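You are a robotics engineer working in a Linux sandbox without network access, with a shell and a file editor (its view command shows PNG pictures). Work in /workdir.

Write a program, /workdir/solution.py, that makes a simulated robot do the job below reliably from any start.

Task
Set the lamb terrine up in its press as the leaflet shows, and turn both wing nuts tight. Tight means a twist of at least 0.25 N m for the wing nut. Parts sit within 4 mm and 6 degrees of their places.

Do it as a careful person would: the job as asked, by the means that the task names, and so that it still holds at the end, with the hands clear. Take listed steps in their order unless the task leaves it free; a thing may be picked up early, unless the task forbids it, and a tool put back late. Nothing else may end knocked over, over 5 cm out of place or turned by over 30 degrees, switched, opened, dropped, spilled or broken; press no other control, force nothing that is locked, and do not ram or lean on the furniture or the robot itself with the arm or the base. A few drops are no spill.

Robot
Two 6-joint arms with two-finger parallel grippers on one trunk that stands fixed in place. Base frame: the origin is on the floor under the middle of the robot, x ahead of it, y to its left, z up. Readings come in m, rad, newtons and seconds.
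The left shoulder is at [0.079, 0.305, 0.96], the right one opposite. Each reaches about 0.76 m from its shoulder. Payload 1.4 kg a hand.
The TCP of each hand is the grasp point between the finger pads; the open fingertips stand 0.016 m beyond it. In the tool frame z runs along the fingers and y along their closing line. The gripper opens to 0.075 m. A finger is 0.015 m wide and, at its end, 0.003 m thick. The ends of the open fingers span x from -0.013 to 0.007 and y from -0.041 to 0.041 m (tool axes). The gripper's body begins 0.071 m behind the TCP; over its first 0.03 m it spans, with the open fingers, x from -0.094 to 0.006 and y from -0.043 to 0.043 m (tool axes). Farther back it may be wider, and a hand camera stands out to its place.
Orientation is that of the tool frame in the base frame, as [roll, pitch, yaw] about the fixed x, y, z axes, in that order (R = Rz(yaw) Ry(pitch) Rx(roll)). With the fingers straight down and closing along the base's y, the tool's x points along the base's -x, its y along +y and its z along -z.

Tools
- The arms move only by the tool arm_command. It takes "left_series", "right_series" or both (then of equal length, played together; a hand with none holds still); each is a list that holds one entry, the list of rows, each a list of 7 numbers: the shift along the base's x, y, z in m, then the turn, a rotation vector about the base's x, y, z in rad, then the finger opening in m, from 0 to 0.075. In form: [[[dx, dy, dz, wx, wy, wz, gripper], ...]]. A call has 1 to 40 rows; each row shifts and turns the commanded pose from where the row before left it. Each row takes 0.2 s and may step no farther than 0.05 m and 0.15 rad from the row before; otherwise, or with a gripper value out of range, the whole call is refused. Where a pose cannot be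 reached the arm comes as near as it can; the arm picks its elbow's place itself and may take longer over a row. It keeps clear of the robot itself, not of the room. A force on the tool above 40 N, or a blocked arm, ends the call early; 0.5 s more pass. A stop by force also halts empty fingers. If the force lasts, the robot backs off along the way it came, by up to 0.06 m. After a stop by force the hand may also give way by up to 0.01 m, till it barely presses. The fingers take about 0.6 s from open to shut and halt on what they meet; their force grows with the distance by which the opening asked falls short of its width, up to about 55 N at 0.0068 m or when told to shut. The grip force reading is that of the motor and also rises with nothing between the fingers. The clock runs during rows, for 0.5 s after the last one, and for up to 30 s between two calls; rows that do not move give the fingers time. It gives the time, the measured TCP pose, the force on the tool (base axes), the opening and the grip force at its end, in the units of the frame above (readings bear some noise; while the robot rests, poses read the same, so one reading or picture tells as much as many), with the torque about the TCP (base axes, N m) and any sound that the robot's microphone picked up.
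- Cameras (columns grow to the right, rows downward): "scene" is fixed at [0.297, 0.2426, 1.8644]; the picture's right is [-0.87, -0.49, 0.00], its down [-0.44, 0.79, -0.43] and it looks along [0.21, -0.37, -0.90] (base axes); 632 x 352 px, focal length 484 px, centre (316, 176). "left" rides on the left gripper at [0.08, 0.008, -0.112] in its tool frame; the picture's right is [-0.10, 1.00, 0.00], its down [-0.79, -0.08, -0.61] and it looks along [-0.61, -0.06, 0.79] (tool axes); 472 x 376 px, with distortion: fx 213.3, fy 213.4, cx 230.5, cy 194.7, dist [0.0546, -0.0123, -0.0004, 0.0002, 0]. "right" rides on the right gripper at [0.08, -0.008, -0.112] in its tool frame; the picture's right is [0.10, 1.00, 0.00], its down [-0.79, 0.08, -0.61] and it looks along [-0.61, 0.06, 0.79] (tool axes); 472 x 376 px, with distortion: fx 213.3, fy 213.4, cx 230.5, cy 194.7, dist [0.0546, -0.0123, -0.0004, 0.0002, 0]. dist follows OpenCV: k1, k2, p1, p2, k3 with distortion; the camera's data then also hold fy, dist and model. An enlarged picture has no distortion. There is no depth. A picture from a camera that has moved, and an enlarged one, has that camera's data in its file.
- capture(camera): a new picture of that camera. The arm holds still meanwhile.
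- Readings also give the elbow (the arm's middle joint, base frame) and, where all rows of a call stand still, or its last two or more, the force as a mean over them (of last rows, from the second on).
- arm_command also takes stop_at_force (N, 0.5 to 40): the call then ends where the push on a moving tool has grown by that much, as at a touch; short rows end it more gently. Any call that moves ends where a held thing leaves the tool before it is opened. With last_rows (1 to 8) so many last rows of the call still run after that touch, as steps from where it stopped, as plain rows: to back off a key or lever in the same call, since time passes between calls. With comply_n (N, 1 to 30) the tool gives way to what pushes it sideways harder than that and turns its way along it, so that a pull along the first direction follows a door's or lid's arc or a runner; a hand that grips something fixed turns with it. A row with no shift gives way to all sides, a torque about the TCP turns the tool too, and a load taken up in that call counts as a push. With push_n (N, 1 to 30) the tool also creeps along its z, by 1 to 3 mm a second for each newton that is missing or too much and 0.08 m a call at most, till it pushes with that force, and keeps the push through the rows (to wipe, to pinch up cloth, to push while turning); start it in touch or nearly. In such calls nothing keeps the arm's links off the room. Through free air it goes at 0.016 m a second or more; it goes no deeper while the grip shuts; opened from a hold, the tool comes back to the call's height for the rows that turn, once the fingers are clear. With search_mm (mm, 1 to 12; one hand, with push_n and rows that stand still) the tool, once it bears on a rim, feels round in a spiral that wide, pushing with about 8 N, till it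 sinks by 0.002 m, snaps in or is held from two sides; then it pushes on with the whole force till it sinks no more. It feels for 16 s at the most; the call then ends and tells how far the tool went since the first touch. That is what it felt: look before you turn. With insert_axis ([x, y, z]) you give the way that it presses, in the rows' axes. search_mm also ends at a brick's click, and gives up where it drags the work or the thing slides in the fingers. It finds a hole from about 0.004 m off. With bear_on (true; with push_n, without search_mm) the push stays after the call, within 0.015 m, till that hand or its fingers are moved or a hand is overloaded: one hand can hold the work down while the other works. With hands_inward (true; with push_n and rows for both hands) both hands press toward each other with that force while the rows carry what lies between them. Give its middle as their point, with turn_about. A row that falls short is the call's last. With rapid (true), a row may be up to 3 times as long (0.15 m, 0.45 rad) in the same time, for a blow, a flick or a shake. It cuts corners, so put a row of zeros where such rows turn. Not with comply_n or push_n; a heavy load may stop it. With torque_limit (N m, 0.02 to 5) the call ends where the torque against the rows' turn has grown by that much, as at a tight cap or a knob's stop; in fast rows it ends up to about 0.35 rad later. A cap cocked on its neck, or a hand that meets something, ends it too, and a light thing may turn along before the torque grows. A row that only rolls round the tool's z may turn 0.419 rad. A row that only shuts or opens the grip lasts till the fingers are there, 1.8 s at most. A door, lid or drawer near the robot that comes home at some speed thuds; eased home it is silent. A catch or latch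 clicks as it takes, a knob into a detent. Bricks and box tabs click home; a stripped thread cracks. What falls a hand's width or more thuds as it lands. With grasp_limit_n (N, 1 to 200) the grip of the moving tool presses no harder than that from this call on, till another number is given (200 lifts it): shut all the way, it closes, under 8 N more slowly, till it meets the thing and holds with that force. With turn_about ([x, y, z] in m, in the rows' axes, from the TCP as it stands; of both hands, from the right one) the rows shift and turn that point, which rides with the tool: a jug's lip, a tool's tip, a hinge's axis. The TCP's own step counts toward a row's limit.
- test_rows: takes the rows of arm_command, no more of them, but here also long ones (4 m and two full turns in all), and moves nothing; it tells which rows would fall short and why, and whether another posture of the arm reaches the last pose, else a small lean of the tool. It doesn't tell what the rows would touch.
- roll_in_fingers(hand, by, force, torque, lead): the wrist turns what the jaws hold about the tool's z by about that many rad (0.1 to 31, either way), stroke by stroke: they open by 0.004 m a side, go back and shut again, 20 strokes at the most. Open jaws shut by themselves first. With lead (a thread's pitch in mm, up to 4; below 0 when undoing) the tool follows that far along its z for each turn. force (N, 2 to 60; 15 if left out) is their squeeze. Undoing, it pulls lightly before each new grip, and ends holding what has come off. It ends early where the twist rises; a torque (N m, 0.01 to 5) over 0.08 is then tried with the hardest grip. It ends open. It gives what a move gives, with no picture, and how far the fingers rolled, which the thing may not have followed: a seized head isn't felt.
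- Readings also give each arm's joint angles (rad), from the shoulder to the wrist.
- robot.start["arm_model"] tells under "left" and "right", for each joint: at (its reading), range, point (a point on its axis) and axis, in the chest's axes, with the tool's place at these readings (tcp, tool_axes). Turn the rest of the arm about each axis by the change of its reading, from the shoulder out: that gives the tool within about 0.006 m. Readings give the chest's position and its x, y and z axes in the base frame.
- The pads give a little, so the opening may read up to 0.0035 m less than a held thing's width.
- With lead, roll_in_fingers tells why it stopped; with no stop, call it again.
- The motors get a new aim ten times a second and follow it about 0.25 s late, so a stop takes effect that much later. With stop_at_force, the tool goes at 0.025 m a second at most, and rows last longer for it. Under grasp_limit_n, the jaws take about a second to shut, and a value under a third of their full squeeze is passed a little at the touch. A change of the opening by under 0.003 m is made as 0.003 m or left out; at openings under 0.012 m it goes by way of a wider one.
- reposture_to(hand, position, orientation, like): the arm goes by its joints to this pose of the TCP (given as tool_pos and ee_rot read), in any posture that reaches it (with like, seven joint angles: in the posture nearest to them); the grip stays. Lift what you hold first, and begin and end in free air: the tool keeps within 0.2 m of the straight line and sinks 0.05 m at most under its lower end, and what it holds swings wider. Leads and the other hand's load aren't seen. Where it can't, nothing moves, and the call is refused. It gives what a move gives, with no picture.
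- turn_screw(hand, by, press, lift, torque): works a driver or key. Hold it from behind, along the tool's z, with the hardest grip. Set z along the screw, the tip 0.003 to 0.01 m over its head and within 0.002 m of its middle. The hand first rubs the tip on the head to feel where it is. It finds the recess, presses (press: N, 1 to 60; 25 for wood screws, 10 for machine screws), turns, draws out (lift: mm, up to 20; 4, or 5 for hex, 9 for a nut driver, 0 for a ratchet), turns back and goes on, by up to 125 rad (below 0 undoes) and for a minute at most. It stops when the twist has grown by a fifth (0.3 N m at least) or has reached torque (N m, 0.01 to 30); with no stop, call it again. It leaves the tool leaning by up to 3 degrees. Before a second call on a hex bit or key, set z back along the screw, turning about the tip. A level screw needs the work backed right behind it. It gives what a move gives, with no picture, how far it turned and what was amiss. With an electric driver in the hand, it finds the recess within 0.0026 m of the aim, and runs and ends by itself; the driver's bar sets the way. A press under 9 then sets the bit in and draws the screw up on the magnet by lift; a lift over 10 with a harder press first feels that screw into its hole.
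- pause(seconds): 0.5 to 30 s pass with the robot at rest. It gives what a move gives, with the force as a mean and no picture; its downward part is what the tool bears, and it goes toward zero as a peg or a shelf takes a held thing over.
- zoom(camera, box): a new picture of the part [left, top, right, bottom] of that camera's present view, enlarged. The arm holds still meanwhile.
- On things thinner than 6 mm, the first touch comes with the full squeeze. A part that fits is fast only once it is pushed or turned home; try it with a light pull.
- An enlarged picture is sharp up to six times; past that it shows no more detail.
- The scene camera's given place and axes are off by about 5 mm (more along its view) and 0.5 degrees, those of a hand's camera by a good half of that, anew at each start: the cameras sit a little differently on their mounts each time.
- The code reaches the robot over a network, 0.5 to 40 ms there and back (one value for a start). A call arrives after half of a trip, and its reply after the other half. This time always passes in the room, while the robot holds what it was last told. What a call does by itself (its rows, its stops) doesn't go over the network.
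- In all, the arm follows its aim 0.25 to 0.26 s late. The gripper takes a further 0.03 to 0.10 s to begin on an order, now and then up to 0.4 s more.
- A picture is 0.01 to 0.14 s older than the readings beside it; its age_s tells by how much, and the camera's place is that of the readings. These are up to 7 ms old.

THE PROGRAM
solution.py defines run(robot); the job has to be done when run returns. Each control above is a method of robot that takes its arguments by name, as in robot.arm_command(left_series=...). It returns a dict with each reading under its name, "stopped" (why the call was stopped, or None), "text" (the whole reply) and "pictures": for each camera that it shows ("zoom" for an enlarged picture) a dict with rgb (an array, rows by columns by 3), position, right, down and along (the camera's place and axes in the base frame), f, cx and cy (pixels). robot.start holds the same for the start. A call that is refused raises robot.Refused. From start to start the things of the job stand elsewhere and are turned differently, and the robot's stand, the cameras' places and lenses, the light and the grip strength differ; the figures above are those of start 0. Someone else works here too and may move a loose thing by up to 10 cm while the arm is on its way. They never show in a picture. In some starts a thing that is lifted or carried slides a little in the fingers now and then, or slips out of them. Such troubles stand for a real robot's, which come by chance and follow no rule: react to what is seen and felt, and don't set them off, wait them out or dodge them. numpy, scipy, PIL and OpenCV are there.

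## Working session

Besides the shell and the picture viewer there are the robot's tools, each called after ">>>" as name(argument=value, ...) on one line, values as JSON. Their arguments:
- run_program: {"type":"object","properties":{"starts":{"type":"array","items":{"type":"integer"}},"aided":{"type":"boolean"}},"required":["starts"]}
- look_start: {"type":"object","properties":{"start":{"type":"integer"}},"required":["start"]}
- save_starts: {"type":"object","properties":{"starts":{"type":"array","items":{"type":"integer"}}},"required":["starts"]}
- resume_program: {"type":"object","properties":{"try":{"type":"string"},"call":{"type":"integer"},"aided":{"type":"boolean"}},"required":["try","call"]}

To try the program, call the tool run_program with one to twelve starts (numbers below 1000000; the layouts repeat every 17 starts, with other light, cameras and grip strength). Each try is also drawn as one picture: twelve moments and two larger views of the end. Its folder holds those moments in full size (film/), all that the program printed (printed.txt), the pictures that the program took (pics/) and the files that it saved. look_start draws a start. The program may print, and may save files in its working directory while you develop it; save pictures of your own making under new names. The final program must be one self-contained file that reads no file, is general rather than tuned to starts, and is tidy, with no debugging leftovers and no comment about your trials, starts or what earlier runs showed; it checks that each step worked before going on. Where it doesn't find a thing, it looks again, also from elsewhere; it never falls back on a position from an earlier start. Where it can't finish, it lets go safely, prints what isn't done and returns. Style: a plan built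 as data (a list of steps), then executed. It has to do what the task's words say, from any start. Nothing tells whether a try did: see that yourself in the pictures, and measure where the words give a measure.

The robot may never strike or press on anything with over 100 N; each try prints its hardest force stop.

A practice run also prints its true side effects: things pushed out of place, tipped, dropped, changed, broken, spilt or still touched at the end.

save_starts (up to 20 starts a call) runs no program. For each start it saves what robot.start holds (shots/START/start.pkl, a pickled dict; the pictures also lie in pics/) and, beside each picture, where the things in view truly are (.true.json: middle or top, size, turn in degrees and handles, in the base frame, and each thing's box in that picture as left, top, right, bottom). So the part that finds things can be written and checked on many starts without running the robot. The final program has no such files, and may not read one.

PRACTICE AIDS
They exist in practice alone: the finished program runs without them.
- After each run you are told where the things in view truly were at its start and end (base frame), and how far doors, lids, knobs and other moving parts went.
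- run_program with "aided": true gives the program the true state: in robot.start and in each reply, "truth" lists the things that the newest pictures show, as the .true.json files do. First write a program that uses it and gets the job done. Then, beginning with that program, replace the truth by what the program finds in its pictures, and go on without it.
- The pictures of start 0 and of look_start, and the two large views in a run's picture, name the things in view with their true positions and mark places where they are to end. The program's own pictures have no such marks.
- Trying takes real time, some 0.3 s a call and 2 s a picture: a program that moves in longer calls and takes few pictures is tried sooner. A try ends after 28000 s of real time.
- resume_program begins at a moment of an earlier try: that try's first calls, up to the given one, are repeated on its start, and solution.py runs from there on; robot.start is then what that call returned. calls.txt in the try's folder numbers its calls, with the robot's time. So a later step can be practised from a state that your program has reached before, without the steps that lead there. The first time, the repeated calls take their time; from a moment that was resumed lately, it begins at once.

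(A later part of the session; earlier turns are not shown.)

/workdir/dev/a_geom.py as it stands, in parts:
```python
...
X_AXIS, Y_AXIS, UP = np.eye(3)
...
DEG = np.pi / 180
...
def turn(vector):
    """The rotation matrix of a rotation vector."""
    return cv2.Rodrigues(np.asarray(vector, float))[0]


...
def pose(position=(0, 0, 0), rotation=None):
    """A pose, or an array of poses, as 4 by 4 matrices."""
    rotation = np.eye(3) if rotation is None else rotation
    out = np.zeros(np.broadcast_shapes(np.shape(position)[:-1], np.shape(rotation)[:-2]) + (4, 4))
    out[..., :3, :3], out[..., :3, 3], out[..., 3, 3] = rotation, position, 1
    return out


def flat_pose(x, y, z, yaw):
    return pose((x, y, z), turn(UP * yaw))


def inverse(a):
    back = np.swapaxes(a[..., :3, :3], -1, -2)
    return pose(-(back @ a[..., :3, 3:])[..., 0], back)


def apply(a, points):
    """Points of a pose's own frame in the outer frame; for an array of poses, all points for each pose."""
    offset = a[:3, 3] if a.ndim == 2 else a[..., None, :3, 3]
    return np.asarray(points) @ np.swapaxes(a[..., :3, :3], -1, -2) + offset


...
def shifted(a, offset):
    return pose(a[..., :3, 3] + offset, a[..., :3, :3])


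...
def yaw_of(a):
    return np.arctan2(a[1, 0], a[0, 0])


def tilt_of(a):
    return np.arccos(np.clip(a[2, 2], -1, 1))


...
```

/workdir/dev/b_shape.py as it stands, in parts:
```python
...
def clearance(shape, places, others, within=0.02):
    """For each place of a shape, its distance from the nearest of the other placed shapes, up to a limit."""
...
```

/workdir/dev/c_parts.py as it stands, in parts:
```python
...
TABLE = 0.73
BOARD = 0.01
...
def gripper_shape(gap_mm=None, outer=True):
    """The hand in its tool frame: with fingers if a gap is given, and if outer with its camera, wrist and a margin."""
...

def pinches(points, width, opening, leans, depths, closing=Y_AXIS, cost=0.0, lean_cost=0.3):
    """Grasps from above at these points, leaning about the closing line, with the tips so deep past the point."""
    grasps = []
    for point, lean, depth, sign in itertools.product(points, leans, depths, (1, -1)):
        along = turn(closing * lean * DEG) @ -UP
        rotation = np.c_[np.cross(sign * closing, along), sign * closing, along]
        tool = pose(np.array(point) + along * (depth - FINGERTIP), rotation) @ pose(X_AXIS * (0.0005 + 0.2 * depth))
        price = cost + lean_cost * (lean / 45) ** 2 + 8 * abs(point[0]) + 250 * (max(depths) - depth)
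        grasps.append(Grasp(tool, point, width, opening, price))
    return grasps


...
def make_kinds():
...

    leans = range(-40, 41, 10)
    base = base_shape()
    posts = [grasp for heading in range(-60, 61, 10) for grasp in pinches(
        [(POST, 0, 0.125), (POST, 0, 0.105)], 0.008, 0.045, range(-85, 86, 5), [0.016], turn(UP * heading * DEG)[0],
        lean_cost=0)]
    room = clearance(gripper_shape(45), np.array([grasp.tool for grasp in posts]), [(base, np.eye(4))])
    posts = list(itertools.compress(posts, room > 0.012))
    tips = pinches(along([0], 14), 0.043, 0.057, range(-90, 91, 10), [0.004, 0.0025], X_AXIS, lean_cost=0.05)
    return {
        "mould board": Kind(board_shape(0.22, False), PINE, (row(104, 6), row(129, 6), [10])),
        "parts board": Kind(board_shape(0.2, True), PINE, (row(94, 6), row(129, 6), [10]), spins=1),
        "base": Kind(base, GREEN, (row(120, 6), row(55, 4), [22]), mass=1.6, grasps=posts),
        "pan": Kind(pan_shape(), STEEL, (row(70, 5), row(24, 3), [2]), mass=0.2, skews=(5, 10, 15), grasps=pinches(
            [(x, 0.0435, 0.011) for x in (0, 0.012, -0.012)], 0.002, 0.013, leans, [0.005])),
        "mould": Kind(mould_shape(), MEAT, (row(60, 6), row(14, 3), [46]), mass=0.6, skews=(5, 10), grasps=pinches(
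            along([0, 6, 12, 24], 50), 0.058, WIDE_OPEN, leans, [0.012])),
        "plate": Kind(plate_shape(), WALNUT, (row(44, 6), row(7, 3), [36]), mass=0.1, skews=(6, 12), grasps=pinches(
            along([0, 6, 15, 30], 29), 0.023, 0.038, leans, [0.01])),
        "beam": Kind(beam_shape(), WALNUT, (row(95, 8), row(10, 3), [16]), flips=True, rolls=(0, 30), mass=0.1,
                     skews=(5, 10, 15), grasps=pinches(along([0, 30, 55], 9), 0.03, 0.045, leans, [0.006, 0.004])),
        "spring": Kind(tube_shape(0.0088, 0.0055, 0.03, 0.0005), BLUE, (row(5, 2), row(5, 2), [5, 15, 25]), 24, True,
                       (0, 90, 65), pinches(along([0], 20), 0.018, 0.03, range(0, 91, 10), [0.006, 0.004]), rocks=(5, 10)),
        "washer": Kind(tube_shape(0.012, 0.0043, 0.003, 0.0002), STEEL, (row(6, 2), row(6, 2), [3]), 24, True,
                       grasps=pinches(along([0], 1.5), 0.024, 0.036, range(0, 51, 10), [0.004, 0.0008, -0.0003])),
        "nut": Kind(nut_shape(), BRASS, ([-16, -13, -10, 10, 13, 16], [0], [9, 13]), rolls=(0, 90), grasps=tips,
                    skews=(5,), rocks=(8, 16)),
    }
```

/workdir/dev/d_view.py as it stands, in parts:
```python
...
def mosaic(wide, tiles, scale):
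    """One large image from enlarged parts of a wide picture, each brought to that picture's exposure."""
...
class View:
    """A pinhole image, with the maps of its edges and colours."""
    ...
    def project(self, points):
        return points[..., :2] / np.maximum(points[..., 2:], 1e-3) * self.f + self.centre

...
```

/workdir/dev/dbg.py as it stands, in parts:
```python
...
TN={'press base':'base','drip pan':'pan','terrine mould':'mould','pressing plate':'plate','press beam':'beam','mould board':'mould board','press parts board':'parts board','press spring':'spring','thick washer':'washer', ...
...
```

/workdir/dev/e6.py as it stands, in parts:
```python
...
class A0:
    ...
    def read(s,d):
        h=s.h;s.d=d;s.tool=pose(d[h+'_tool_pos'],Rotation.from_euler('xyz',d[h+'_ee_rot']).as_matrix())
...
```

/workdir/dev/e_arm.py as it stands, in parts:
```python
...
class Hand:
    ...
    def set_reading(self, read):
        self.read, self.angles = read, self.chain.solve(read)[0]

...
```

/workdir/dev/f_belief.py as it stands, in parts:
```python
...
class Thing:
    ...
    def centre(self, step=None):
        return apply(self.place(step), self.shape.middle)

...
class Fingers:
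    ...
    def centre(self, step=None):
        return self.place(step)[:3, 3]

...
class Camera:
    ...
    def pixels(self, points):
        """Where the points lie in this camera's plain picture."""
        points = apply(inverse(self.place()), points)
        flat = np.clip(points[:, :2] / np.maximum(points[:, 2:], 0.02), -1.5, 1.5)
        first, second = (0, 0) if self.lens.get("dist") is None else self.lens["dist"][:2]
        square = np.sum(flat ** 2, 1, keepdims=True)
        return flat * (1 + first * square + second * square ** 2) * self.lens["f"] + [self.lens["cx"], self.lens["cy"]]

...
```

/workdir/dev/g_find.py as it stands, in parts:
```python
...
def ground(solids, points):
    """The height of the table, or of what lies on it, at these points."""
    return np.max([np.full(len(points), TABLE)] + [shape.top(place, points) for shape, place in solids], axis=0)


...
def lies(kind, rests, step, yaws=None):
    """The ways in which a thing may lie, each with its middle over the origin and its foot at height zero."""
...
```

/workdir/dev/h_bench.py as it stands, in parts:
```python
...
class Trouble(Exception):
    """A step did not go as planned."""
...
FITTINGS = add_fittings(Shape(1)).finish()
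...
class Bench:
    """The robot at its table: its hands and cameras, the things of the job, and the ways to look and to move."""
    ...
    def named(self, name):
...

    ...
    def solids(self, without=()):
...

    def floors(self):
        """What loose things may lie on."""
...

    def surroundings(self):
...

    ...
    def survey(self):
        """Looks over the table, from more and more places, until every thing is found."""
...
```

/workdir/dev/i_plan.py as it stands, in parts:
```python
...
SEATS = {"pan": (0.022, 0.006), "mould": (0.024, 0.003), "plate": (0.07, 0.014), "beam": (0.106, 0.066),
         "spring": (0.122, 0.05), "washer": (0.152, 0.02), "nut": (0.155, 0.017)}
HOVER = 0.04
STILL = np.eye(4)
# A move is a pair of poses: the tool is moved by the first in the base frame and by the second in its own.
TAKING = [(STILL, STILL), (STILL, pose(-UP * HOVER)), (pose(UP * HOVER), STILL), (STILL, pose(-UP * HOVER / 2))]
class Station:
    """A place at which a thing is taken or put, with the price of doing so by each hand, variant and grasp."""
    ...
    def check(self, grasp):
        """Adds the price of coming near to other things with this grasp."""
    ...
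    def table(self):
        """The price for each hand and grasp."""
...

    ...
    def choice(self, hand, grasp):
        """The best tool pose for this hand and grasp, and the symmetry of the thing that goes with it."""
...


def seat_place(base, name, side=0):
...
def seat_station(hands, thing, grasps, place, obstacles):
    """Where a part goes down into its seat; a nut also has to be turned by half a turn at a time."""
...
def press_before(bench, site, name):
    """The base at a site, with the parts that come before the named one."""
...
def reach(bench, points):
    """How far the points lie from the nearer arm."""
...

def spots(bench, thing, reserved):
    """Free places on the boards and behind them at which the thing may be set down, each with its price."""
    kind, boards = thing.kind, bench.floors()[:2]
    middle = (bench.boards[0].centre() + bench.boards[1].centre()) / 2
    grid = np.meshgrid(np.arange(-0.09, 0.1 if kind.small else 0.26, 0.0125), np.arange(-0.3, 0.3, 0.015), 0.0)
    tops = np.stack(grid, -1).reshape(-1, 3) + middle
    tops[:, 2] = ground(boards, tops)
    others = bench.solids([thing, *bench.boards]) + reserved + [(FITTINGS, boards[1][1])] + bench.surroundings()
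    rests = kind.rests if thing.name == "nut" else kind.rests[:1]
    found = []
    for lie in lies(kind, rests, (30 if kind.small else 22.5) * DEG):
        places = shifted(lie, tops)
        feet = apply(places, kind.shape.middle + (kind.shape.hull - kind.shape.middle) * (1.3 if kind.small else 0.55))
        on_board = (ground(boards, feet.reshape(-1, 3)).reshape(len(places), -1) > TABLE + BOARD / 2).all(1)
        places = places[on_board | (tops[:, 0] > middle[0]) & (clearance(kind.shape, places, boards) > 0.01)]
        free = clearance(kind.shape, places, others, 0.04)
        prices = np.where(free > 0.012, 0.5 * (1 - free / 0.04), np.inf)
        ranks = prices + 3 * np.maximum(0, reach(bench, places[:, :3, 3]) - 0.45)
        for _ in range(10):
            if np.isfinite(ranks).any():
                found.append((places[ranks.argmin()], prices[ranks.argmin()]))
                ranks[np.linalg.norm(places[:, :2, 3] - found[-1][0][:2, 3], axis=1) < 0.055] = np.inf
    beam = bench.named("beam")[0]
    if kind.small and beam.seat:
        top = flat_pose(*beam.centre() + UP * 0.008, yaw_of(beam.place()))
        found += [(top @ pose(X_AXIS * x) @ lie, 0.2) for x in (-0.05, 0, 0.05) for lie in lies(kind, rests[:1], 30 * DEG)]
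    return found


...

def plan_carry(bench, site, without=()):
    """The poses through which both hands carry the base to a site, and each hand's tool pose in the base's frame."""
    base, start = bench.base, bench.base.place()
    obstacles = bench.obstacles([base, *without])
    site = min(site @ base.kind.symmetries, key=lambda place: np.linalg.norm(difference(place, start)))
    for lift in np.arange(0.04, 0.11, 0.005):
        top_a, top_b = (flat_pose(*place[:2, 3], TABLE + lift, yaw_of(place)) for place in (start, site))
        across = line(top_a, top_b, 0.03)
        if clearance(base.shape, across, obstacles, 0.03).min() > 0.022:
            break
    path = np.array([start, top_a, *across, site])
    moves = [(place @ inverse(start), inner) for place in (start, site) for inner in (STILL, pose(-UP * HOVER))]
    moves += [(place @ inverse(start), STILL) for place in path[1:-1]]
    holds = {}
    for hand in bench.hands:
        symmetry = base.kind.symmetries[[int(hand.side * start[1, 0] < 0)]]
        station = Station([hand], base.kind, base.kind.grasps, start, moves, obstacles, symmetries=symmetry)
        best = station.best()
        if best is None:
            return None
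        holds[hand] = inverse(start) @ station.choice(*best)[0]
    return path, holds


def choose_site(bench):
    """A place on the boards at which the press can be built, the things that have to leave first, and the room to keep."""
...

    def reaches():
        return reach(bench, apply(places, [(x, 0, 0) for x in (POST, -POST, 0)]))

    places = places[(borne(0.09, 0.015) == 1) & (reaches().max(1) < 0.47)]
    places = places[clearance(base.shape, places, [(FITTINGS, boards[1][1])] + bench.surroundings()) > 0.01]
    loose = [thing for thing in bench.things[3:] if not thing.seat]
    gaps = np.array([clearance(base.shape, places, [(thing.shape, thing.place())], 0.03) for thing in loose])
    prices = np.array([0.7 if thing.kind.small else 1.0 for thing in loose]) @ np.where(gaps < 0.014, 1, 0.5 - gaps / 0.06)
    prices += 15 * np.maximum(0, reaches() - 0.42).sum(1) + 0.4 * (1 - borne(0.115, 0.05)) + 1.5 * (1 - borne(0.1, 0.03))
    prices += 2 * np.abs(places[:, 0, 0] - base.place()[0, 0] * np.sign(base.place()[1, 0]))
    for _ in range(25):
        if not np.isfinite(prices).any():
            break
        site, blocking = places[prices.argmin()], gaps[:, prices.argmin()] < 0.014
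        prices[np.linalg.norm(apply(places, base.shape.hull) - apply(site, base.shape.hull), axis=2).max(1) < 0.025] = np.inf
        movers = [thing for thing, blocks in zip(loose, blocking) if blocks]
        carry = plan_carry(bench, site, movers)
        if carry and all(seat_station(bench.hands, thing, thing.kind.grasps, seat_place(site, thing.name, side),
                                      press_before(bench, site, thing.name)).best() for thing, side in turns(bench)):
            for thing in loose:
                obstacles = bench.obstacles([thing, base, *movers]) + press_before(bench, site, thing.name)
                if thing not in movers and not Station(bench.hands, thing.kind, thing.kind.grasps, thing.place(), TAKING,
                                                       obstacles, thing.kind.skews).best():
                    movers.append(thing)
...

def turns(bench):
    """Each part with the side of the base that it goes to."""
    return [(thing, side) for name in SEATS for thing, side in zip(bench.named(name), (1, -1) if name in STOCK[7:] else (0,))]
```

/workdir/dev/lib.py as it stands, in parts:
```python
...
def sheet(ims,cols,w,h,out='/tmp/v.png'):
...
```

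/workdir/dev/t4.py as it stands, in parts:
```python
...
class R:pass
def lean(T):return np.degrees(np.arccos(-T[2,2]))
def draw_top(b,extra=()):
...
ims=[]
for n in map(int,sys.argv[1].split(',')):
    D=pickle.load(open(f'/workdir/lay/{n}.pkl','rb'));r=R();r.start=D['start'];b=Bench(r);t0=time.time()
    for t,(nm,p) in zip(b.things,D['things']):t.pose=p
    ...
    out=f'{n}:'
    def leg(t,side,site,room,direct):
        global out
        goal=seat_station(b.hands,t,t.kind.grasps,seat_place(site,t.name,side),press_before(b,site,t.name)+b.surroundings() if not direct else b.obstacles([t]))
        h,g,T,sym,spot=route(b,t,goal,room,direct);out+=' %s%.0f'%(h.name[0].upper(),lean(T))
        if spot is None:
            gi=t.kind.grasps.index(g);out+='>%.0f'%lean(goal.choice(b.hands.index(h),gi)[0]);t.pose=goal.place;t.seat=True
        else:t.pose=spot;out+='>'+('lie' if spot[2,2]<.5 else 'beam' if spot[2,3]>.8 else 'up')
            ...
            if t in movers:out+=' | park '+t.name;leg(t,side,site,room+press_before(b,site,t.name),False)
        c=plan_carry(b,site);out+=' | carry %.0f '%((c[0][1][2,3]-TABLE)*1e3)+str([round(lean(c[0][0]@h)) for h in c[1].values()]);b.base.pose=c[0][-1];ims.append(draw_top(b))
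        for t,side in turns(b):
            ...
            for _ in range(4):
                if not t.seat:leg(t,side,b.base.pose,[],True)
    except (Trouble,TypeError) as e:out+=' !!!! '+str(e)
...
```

View /workdir/start0/pics/000_scene.png

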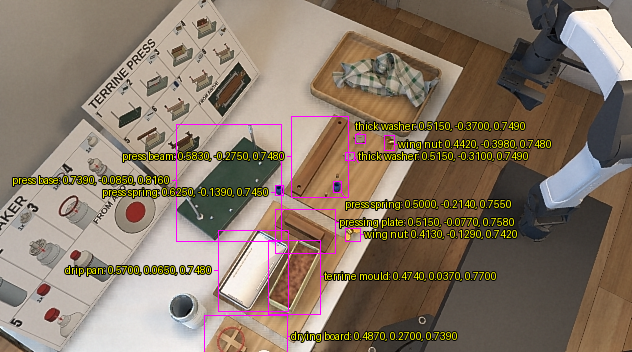

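```bash
cd /workdir/dev; python - <<'E'
s=open('i_plan.py').read()
a=s.index('def spots(');b=s.index('def plan_carry(')
s=s[:a]+'''def spots(bench, thing, reserved, movable=()):
    """Places on the boards and behind them at which the thing may be set down.

    Each comes with its price and with those of the movable things that would have to leave it first."""
    kind, boards = thing.kind, bench.floors()[:2]
    middle = (bench.boards[0].centre() + bench.boards[1].centre()) / 2
    grid = np.meshgrid(np.arange(-0.09, 0.1 if kind.small else 0.26, 0.0125), np.arange(-0.3, 0.3, 0.0125), 0.0)
    tops = np.stack(grid, -1).reshape(-1, 3) + middle
    tops[:, 2] = ground(boards, tops)
    fixed = reserved + bench.solids([thing, *bench.boards, *movable]) + [(FITTINGS, boards[1][1])] + bench.surroundings()
    rests = kind.rests if thing.name == "nut" else kind.rests[:1]
    found = []
    for lie in lies(kind, rests, (30 if kind.small else 22.5) * DEG):
        places = shifted(lie, tops)
        feet = apply(places, kind.shape.middle + (kind.shape.hull - kind.shape.middle) * (1.3 if kind.small else 0.4))
        on_board = (ground(boards, feet.reshape(-1, 3)).reshape(len(places), -1) > TABLE + BOARD / 2).all(1)
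        places = places[on_board | (tops[:, 0] > middle[0]) & (clearance(kind.shape, places, boards) > 0.01)]
        for other in fixed:
            places = places[clearance(kind.shape, places, [other], ELBOW_ROOM) >= ELBOW_ROOM]
        gaps = np.array([clearance(kind.shape, places, others, 0.03) for others in
                         [fixed] + [[(other.shape, other.place())] for other in movable]])
        blocked = gaps < ELBOW_ROOM
        prices = 0.5 * (1 - np.where(blocked, 0.03, gaps).min(0) / 0.03) + 2.5 * blocked.sum(0)
        prices += 4 * np.maximum(0, reach(bench, places[:, :3, 3]) - 0.47)
        for _ in range(10):
            if np.isfinite(prices).any():
                best = prices.argmin()
                found.append((prices[best], places[best], list(itertools.compress(movable, blocked[1:, best]))))
                prices[np.linalg.norm(places[:, :2, 3] - places[best, :2, 3], axis=1) < 0.04] = np.inf
    beam = bench.named("beam")[0]
    if kind.small and beam.seat:
        top = flat_pose(*beam.centre() + UP * 0.008, yaw_of(beam.place()))
        found += [(0.2, top @ pose(X_AXIS * x) @ lie, []) for x in (-0.05, 0, 0.05) for lie in lies(kind, rests[:1], 30 * DEG)]
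    return sorted(found, key=lambda spot: spot[0])


def station_at(bench, thing, place, obstacles, putting=False):
    """A station at which the thing lies loose."""
    kind = thing.kind
    return Station(bench.hands, kind, kind.grasps, place, TAKING, obstacles, kind.skews,
                   kind.rocks if putting and place[2, 2] > 0.9 else ())


def cheapest(start, goal, stops=()):
    """The cheapest way from one station to another, with up to two of the stops (put, take, price) on the way.

    Returns its price and its visits, each a station with the numbers of the hand and the grasp."""
    costs = np.array([grasp.cost for grasp in start.grasps])
    while True:
        tables = [goal.table() + costs]
        if stops:
            puts, takes = (np.array([stop[k].table() for stop in stops]) for k in (0, 1))
            puts += np.array([stop[2] for stop in stops])[:, None, None] + 1.0 + costs
            onward = []
            for _ in range(2):
                onward.append((takes + tables[-1]).reshape(len(stops), -1))
                tables.append((puts + onward[-1].min(1)[:, None, None]).min(0))
        totals = (start.table() + np.array(tables)).reshape(len(tables), -1)
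        count, hold = np.unravel_index(totals.argmin(), totals.shape)
        if not np.isfinite(totals[count, hold]):
            return np.inf, None
        visits = [(start, divmod(hold, len(costs)))]
        for level in range(count - 1, -1, -1):
            stop = (puts[(slice(None), *visits[-1][1])] + onward[level].min(1)).argmin()
            visits += [(stops[stop][0], visits[-1][1]), (stops[stop][1], divmod(onward[level][stop].argmin(), len(costs)))]
        visits.append((goal, visits[-1][1]))
        unchecked = [(station, grasp) for station, (_, grasp) in visits if not station.checked[grasp]]
        if not unchecked:
            return totals[count, hold], visits
        for station, grasp in unchecked:
            station.check(grasp)


def route(bench, thing, goal):
    """The first leg of the cheapest way to bring a thing to a station.

    Returns the hand, the grasp, its tool pose and symmetry, and the station to go to."""
    obstacles = bench.obstacles([thing])
    start = station_at(bench, thing, thing.place(), obstacles)
    price, visits = cheapest(start, goal)
    if price > 3.5 and start.best():
        price, visits = cheapest(start, goal, [
            (station_at(bench, thing, place, obstacles, True), station_at(bench, thing, place, obstacles), crowding)
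            for crowding, place, _ in spots(bench, thing, [])])
    if visits is None:
        raise Trouble(f"there is no way to bring the {thing.name} to its place")
    hand, grasp = visits[0][1]
    return bench.hands[hand], thing.kind.grasps[grasp], *start.choice(hand, grasp), visits[1][0]


def fetch_price(bench, site, thing, place, without=()):
    """The price of fetching a part from this place when its turn has come."""
    order = list(SEATS)
    gone = [other for other in bench.things[3:] if order.index(other.name) < order.index(thing.name)]
    press = press_before(bench, site, thing.name)
    start = station_at(bench, thing, place, bench.obstacles([thing, bench.base, *gone, *without]) + press)
    goal = start if thing.kind.small else seat_station(bench.hands, thing, thing.kind.grasps,
                                                       seat_place(site, thing.name), press)
    return cheapest(start, goal)[0]


def plan_parking(bench, site, movers, room, waiting=()):
    """Moves the movers out of the room, in thought, and whatever lies where they are to go. Returns the moves or None."""
    if not movers:
        return []
    thing, poses = movers[0], [other.pose for other in bench.things]
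    movable = [other for other in bench.things[3:] if not (other is thing or other in waiting or other.seat)]
    queue = [(price - 2.3 * sum(other in movers for other in blockers), False, place, blockers)
             for price, place, blockers in spots(bench, thing, room, movable if len(waiting) < 3 else ())]
    tries = 0
    while queue and tries < (2 if waiting else 4):
        price, weighed, place, blockers = queue.pop(np.argmin([entry[0] for entry in queue]))
        if not weighed:
            obstacles = bench.obstacles([thing, *blockers])
            there = cheapest(station_at(bench, thing, thing.place(), obstacles),
                             station_at(bench, thing, place, obstacles, True))[0]
            back = fetch_price(bench, site, thing, place, movers + blockers) if np.isfinite(there) else np.inf
            if np.isfinite(back):
                queue.append((price + there + back - 4, True, place, blockers))
            continue
        tries += 1
        first = plan_parking(bench, site, blockers, room + [(thing.shape, place)], [*waiting, thing])
        if first is not None:
            thing.pose, done = place, [other for other, _ in first]
            rest = plan_parking(bench, site, [other for other in movers[1:] if other not in done], room,
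                                [*waiting, thing, *done])
            if rest is not None:
                return first + [(thing, place)] + rest
        for other, old in zip(bench.things, poses):
            other.pose = old
    return None


'''+s[b:]
a=s.index('        movers = [thing for thing, blocks');b=s.index('def turns(')
s=s[:a]+'''        movers = list(itertools.compress(loose, blocking))
        carry = plan_carry(bench, site, movers)
        if carry and all(seat_station(bench.hands, thing, thing.kind.grasps, seat_place(site, thing.name, side),
                                      press_before(bench, site, thing.name)).best() for thing, side in turns(bench)):
            movers += [thing for thing in loose if thing not in movers and thing.kind.small
                       and np.isinf(fetch_price(bench, site, thing, thing.place(), movers))]
            path, holds = carry
            room = [(base.shape, site)] + [(gripper_shape(45), path[k] @ hold) for k in (0, -1) for hold in holds.values()]
            poses = [thing.pose for thing in loose]
            moves = plan_parking(bench, site, movers, room)
            carry = moves is not None and plan_carry(bench, site)
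            for thing, old in zip(loose, poses):
                thing.pose = old
            if carry:
                return site, moves
    raise Trouble("there is no site for the base within reach")


'''+s[b:]
s=s.replace("gaps < 0.014","gaps < 0.8 * ELBOW_ROOM").replace("gaps[:, prices.argmin()] < 0.014","gaps[:, prices.argmin()] < 0.8 * ELBOW_ROOM").replace("HOVER = 0.04\n","HOVER = 0.04\nELBOW_ROOM = 0.012\n")
open('i_plan.py','w').write(s)
s=open('t4.py').read()
a=s.index('    def leg(');b=s.index('        c=plan_carry')
s=s[:a]+'''    def leg(t,goal):
        global out
        h,g,T,sym,st=route(b,t,goal);out+=' %s%.0f'%(h.name[0].upper(),lean(T));t.pose=spot=st.place
        if st is goal:out+='>%.0f'%lean(goal.choice(b.hands.index(h),t.kind.grasps.index(g))[0]);return True
        out+='>'+('lie' if spot[2,2]<.5 else 'beam' if spot[2,3]>.8 else 'up')
    try:
        site,moves=choose_site(b);out+=' site %.3f %.3f %.0f (%.0fs)'%(*site[:2,3],yaw_of(site)/DEG-90,time.time()-t0);ims.append(draw_top(b,[(b.base.shape,site)]+[(t.shape,p) for t,p in moves]));cv2.putText(ims[-1],str(n),(5,65),0,.9,(0,0,0),2)
        for t,p in moves:
            out+=' | park '+t.name
            for _ in range(3):
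                if leg(t,station_at(b,t,p,b.obstacles([t]),True)):break
'''+s[b:]
s=s.replace(";b.base.pose=c[0][-1];ims.append(draw_top(b))",";b.base.pose=c[0][-1]").replace("if not t.seat:leg(t,side,b.base.pose,[],True)","if not t.seat:t.seat=leg(t,seat_station(b.hands,t,t.kind.grasps,seat_place(b.base.pose,t.name,side),b.obstacles([t])))")
open('t4.py','w').write(s)
E
cat > /tmp/run4.sh <<'E'
cd /workdir/dev; export OMP_NUM_THREADS=1 OPENBLAS_NUM_THREADS=1
timeout 560 python t4.py $1 > /tmp/a.txt 2>&1 &  timeout 560 python t4.py $2 > /tmp/b.txt 2>&1; wait; cat /tmp/a.txt /tmp/b.txt
E
bash /tmp/run4.sh 0,2,4,6 1,7,9,11
```

```text
0: !!!! there is no site for the base within reach 395s
1: site 0.335 0.065 0 (6s) | park mould R20>20 | park plate L30>30 | carry 65 [45, 55] | pan L10>10 | mould R0>0 | plate L20>20 | beam R10>10 | spring L40>40 | spring R20>20 | washer R30>30 | washer R0>0 | nut R19>beam L10>10 | nut R1>lie R40>up R10>10 25s
```

```bash
cd /workdir/dev; export OMP_NUM_THREADS=1 OPENBLAS_NUM_THREADS=1; cat > t5.py <<'E'
src=open('/workdir/dev/t4.py').read();exec(src[:src.index('ims=[]')])
def load(n):
    D=pickle.load(open(f'/workdir/lay/{n}.pkl','rb'));r=R();r.start=D['start'];b=Bench(r)
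    for t,(nm,p) in zip(b.things,D['things']):t.pose=p
    for h in b.hands:h.set_reading(h.rest)
    return b
E
cat > /tmp/q.py <<'E'
exec(open('/workdir/dev/t5.py').read())
for n in range(17):
    if n==5:continue
    b=load(n);out=f'{n} X0 %.3f Ym %.3f:'%(*b.boards[0].centre()[:2],)
    for t in b.things[3:]:
        st=station_at(b,t,t.place(),b.obstacles([t]));k=st.best()
        out+=' %s %s'%(t.name[:3],'--' if k is None else '%.1f'%(st.table()[k]+t.kind.grasps[k[1]].cost))
        if t.name in('nut','spring'):out+='(%d)'%(tilt_of(t.place())/DEG)
    print(out)
E
python /tmp/q.py
```

```text
0 X0 0.515 Ym 0.025: mou 0.6 pan 1.0 pla 0.6 bea 1.7 spr 0.8(0) spr 0.4(0) nut 0.6(89) nut --(89) was 0.5 was 0.5
1 X0 0.410 Ym 0.080: mou 0.3 pan 0.4 pla 0.5 bea 0.6 spr 0.4(0) spr 0.6(0) nut 0.7(88) nut 0.7(90) was 0.4 was 0.4
2 X0 0.415 Ym 0.125: mou 0.3 pan 0.4 pla 0.5 bea 0.6 spr 0.4(3) spr 0.9(47) nut --(85) nut 0.9(91) was 0.4 was 0.4
3 X0 0.357 Ym 0.177: mou 0.2 pan 0.3 pla 0.4 bea 0.6 spr 0.5(0) spr 0.4(0) nut 0.4(0) nut 0.7(90) was 0.3 was 0.3
4 X0 0.414 Ym 0.026: mou 0.4 pan 0.4 pla 0.4 bea 0.6 spr 0.4(0) spr 0.4(0) nut 0.7(90) nut --(86) was 0.4 was 0.4
6 X0 0.525 Ym 0.129: mou 0.4 pan 0.5 pla 0.7 bea 2.5 spr 0.9(0) spr 0.6(0) nut 0.9(90) nut --(91) was 0.6 was 0.5
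7 X0 0.463 Ym 0.174: mou 0.4 pan 0.4 pla 0.5 bea 0.7 spr 0.8(0) spr 0.6(0) nut 1.0(91) nut --(88) was 0.4 was 0.4
8 X0 0.405 Ym 0.172: mou 0.3 pan 0.4 pla 0.4 bea 0.6 spr 0.8(75) spr 0.7(68) nut 0.7(89) nut --(87) was 0.4 was 0.4
9 X0 0.518 Ym 0.166: mou 0.4 pan 0.5 pla 0.6 bea 1.4 spr 2.0(73) spr 0.7(0) nut 0.8(89) nut 0.9(96) was 0.6 was 0.5
10 X0 0.415 Ym 0.125: mou 0.3 pan 0.4 pla 0.5 bea 0.6 spr 1.8(72) spr 0.5(0) nut --(92) nut 0.7(87) was 0.4 was 0.4
11 X0 0.505 Ym 0.177: mou 0.4 pan 0.5 pla 0.6 bea 1.1 spr --(101) spr 1.7(0) nut 1.4(85) nut 1.3(95) was 0.5 was 0.5
12 X0 0.372 Ym 0.179: mou 0.3 pan 0.3 pla 0.4 bea 0.6 spr 0.4(0) spr 0.5(0) nut 1.0(90) nut 0.6(89) was 0.3 was 0.3
13 X0 0.413 Ym 0.183: mou 0.3 pan 0.4 pla 0.4 bea 0.6 spr 0.5(0) spr 1.0(76) nut --(91) nut 0.7(90) was 0.4 was 0.4
14 X0 0.482 Ym 0.177: mou 0.4 pan 0.4 pla 0.5 bea 0.8 spr 2.2(74) spr 0.6(0) nut 0.7(89) nut 0.7(91) was 0.4 was 0.4
15 X0 0.478 Ym 0.026: mou 0.4 pan 2.0 pla 0.5 bea 0.7 spr 0.4(0) spr 0.4(1) nut 0.7(91) nut 0.7(90) was 0.4 was 0.5
16 X0 0.410 Ym 0.225: mou 0.3 pan 0.4 pla 0.4 bea 1.6 spr 0.5(0) spr --(86) nut 1.0(90) nut --(91) was 0.4 was 0.4
```

```bash
cd /workdir/dev; export OMP_NUM_THREADS=1 OPENBLAS_NUM_THREADS=1; cat > /tmp/q.py <<'E'
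exec(open('/workdir/dev/t5.py').read())
ims=[]
for n,k in((0,10),(2,9),(4,10),(6,10),(7,10),(8,10),(10,9),(11,7),(13,9),(16,10),(16,8),(9,7)):
    b=load(n);t=b.things[k];c=t.centre()
    print(n,t.name,(c*1e3).round(),'x axis',t.pose[:3,0].round(2),'z axis',t.pose[:3,2].round(2))
    if n<12:
        D=pickle.load(open(f'/workdir/runs/008_start{17+n}/survey.pkl','rb'));v=View(*mosaic(D['wide'],[p for _,p in D['tiles']],4));im=v.rgb[...,::-1]
        x=[x for x in D['start']['truth']+D['truth'] if TN.get(x['name'])==t.name];x=min(x,key=lambda x:np.linalg.norm(x['centre']-c));print('   ',x['centre'],x['tilt'])
        u=v.project(apply(inverse(b.scene.place()),c)).astype(int)
    else:
        im=cv2.imread(f'/workdir/runs/009_start{17+n}/see001.jpg');u=(b.scene.pixels(c[None])[0]*4).astype(int)
    ims.append(cv2.resize(im[max(0,u[1]-90):u[1]+90,u[0]-90:u[0]+90],(360,360),interpolation=cv2.INTER_CUBIC));cv2.putText(ims[-1],str(n),(5,25),0,.9,(0,255,255),2)
sheet(ims,4,360,360)
E
python /tmp/q.py
```

```text
0 nut [ 413. -130.  739.] x axis [-0.39 -0.92 -0.05] z axis [-0.92  0.39  0.01]
    [0.413, -0.129, 0.742] 90
2 nut [ 305. -168.  741.] x axis [0.92 0.17 0.35] z axis [ 0.15 -0.99  0.08]
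    [0.307, -0.17, 0.739] 87
4 nut [ 309. -280.  732.] x axis [0.25 0.91 0.34] z axis [ 0.96 -0.29  0.06]
    [0.309, -0.278, 0.739] 87
6 nut [ 420. -202.  739.] x axis [-0.98 -0.19 -0.05] z axis [-0.19  0.98 -0.03]
    [0.418, -0.201, 0.739] 92
7 nut [ 581. -169.  738.] x axis [-0.05  1.    0.06] z axis [1.   0.05 0.03]
    [0.578, -0.17, 0.738] 90
8 nut [305. -26. 740.] x axis [0.15 0.96 0.25] z axis [ 0.99 -0.17  0.04]
    [0.306, -0.025, 0.739] 89
10 nut [362. -36. 740.] x axis [-0.03 -0.99  0.16] z axis [-1.    0.03 -0.04]
    [0.363, -0.036, 0.739] 92
11 spring [631.  32. 741.] x axis [-0.79 -0.6  -0.1 ] z axis [-0.58  0.79 -0.2 ]
    [0.632, 0.031, 0.739] 90
13 nut [ 532. -117.  737.] x axis [0.01 1.   0.02] z axis [ 1.   -0.01 -0.03]
16 nut [ 297. -179.  738.] x axis [0.95 0.11 0.29] z axis [ 0.12 -0.99 -0.03]
16 spring [539.  90. 737.] x axis [0.25 0.97 0.04] z axis [ 0.97 -0.25  0.06]
9 spring [643. -50. 743.] x axis [-0.18  0.98  0.03] z axis [0.94 0.16 0.29]
    [0.643, -0.051, 0.739] 90
```

View /tmp/v.png

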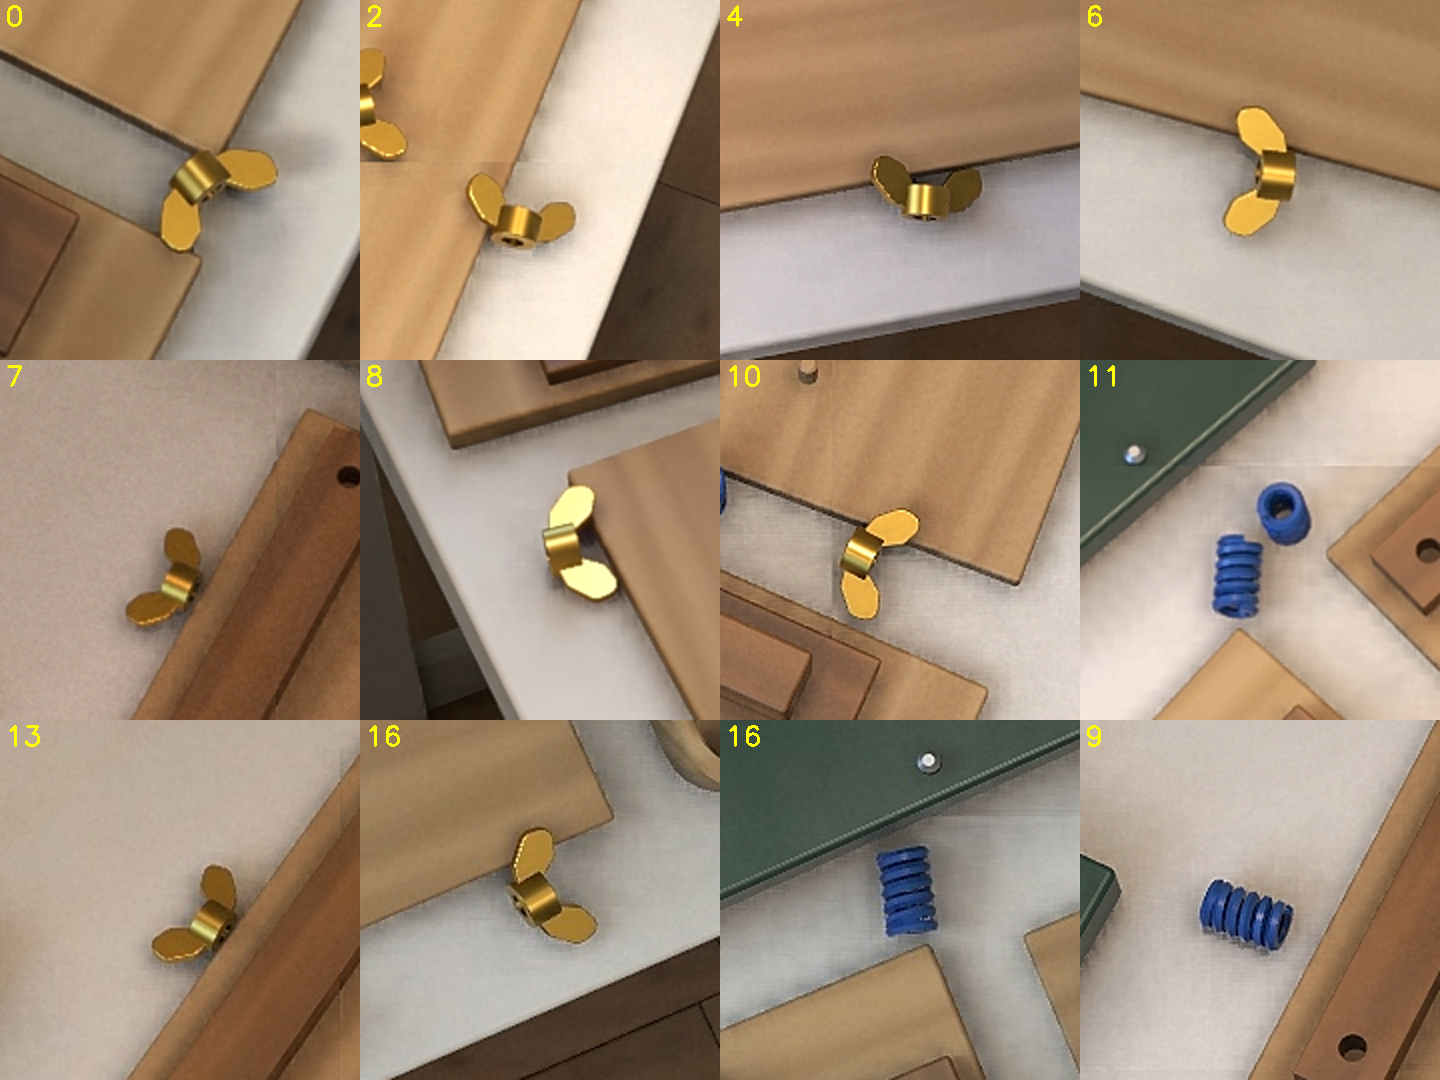

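```bash
cd /workdir/dev; export OMP_NUM_THREADS=1 OPENBLAS_NUM_THREADS=1; python - <<'E'
s=open('c_parts.py').read()
s=s.replace('''def pinches(points, width, opening, leans, depths, closing=Y_AXIS, cost=0.0, lean_cost=0.3):
    """Grasps from above at these points, leaning about the closing line, with the tips so deep past the point."""''','''def pinches(points, width, opening, leans, depths, closing=Y_AXIS, cost=0.0, lean_cost=0.3, above=UP):
    """Grasps from above at these points, leaning about the closing line, with the tips so deep past the point."""''')
s=s.replace("along = turn(closing * lean * DEG) @ -UP","along = turn(closing * lean * DEG) @ -above")
s=s.replace('''range(-90, 91, 10), [0.004, 0.0025], X_AXIS, lean_cost=0.05)
''','''range(-130, 131, 10), [0.004, 0.0025], X_AXIS, lean_cost=0.05)
    hub = [grasp for side in (Y_AXIS, -Y_AXIS) for grasp in pinches(
        [side * 0.005 + UP * 0.0053], 0.0105, 0.021, range(-30, 31, 10), [0.004, 0.002], UP, 0.3, above=side)]
''').replace("grasps=tips,","grasps=tips + hub,")
open('c_parts.py','w').write(s)
s=open('i_plan.py').read()
s=s.replace('''    queue = [(price - 2.3''','''    starts = functools.cache(lambda *gone: station_at(bench, thing, thing.place(), bench.obstacles([thing, *gone])))
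    if not starts().best():
        return None
    queue = [(price - 2.3''').replace('''            obstacles = bench.obstacles([thing, *blockers])
            there = cheapest(station_at(bench, thing, thing.place(), obstacles),
                             station_at(bench, thing, place, obstacles, True))[0]
''','''            there = cheapest(starts(*blockers), station_at(bench, thing, place, bench.obstacles([thing, *blockers]), True))[0]
''')
open('i_plan.py','w').write(s)
E
cat > /tmp/q.py <<'E'
exec(open('/workdir/dev/t5.py').read())
_pp=plan_parking
def plan_parking(bench,site,movers,room,waiting=()):
    t0=time.time()
    if movers:print('  '*len(waiting),'try',[m.name for m in movers],site[:2,3],flush=True)
    r=_pp(bench,site,movers,room,waiting)
    if movers:print('  '*len(waiting),'->',r and [(t.name,(p[:2,3]*1e3).round(),round(yaw_of(p)/DEG)) for t,p in r],'%.0fs'%(time.time()-t0),flush=True)
    return r
b=load(int(sys.argv[1]));choose_site(b)
E
timeout 100 python /tmp/q.py 0 > /tmp/a.txt & timeout 100 python /tmp/q.py 9 > /tmp/b.txt; wait; head -30 /tmp/a.txt /tmp/b.txt
```

```text
==> /tmp/a.txt <==
 try ['mould', 'plate', 'nut'] [0.42  0.025]
   try ['plate', 'nut'] [0.42  0.025]
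     try ['nut'] [0.42  0.025]
     -> [('nut', array([ 512., -172.]), 180)] 3s
   -> [('plate', array([575., -88.]), 23), ('nut', array([ 512., -172.]), 180)] 5s
 -> [('mould', array([ 437., -263.]), 90), ('plate', array([575., -88.]), 23), ('nut', array([ 512., -172.]), 180)] 8s

==> /tmp/b.txt <==
 try ['mould', 'plate'] [0.441 0.186]
   try ['plate'] [0.441 0.186]
   -> [('plate', array([589.,  71.]), 0)] 2s
 -> [('mould', array([439., -54.]), 68), ('plate', array([589.,  71.]), 0)] 5s
```

```bash
cd /workdir/dev; bash /tmp/run4.sh 0,2,4,6,8,10,12,14,16 1,3,7,9,11,13,15; python - <<'E'
exec(open('/workdir/dev/lib.py').read())
sheet([i[40:370] for k in (0,1) for i in pickle.load(open(f'/tmp/top{k}.pkl','rb'))],4,400,330)
E
```

```text
0: site 0.420 0.025 0 (9s) | park mould R30>30 | park plate R30>30 | park nut R3>0 | carry 70 [80, 75] | pan L20>20 | mould R10>10 | plate R20>20 | beam R21>20 | spring R40>40 | spring R10>10 | washer R39>40 | washer R10>10 | nut R9>beam L10>10 | nut R10>beam R10>10 18s
2: site 0.339 0.140 0 (10s) | park mould L0>5 | park plate R10>10 | carry 95 [65, 60] | pan L10>10 | mould L5>0 | plate R20>20 | beam R20>20 | spring L33>30 | spring L3>50 | washer L40>40 | washer R10>10 | nut R4>lie R20>beam L0>0 | nut R51>up R10>10 43s
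4: !!!! there is no site for the base within reach 289s
6: site 0.432 0.037 0 (9s) | park pan L0>0 | park mould L0>0 | park plate L40>40 | carry 70 [75, 75] | pan L10>10 | mould L0>0 | plate L21>20 | beam R21>up R11>10 | spring R40>40 | spring R20>20 | washer R40>40 | washer R10>10 | nut R1>beam L10>10 | nut R3>lie R30>up R10>10 35s
8: site 0.445 0.173 -8 (7s) | park pan L30>31 | park plate R20>20 | carry 110 [60, 65] | pan L30>30 | mould L0>0 | plate L30>30 | beam L40>40 | spring L20>70 | spring R29>40 | washer L39>40 | washer R31>30 | nut R10>beam L10>10 | nut L16>beam L10>10 30s
10: site 0.341 0.138 0 (11s) | park mould R30>30 | park plate L30>30 | park nut L29>20 | carry 60 [55, 60] | pan L10>10 | mould R14>10 | plate L20>20 | beam R20>20 | spring R16>80 | spring R20>20 | washer L40>40 | washer R0>0 | nut R30>beam L0>0 | nut R37>up R10>10 22s
12: site 0.295 0.163 0 (6s) | park mould L20>20 | park plate R20>20 | carry 85 [45, 60] | pan L10>10 | mould L10>10 | plate R20>20 | beam R20>20 | spring L0>0 | spring L10>10 | washer L30>30 | washer R0>0 | nut R20>beam L0>0 | nut R20>beam L10>10 24s
14: site 0.404 0.192 8 (10s) | park nut L32>52 | park mould L30>30 | park plate R40>40 | carry 110 [70, 80] | pan L10>10 | mould L10>10 | plate R40>40 | beam R0>up L20>20 | spring R44>up L0>0 | spring L10>10 | washer L40>40 | washer R29>30 | nut R49>up L20>20 | nut L20>20 20s
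1: site 0.335 0.065 0 (6s) | park mould R20>20 | park plate L30>30 | carry 65 [45, 55] | pan L10>10 | mould R0>0 | plate L20>20 | beam R10>10 | spring L40>40 | spring R20>20 | washer R30>30 | washer R0>0 | nut R19>beam L10>10 | nut R10>beam R10>10 21s
3: site 0.286 0.191 0 (7s) | park mould L20>20 | park plate L10>10 | carry 95 [45, 55] | pan L10>10 | mould L10>10 | plate L0>0 | beam L20>20 | spring L0>0 | spring L0>0 | washer L30>30 | washer R10>10 | nut L10>10 | nut L21>beam L10>10 18s
7: site 0.390 0.159 0 (6s) | park mould L20>20 | park plate L40>40 | carry 65 [60, 75] | pan L10>10 | mould L20>20 | plate L30>30 | beam R40>40 | spring L40>40 | spring R20>20 | washer L50>50 | washer R20>20 | nut R42>up L20>20 | nut R22>lie R10>beam L10>10 33s
9: site 0.441 0.186 0 (6s) | park mould L10>10 | park plate L30>30 | carry 110 [75, 80] | pan L10>10 | mould L10>10 | plate L32>30 | beam R11>up L20>20 | spring R47>beam L10>10 | spring L40>40 | washer L42>40 | washer R30>30 | nut R9>beam L10>10 | nut R7>lie R10>beam L10>10 44s
```

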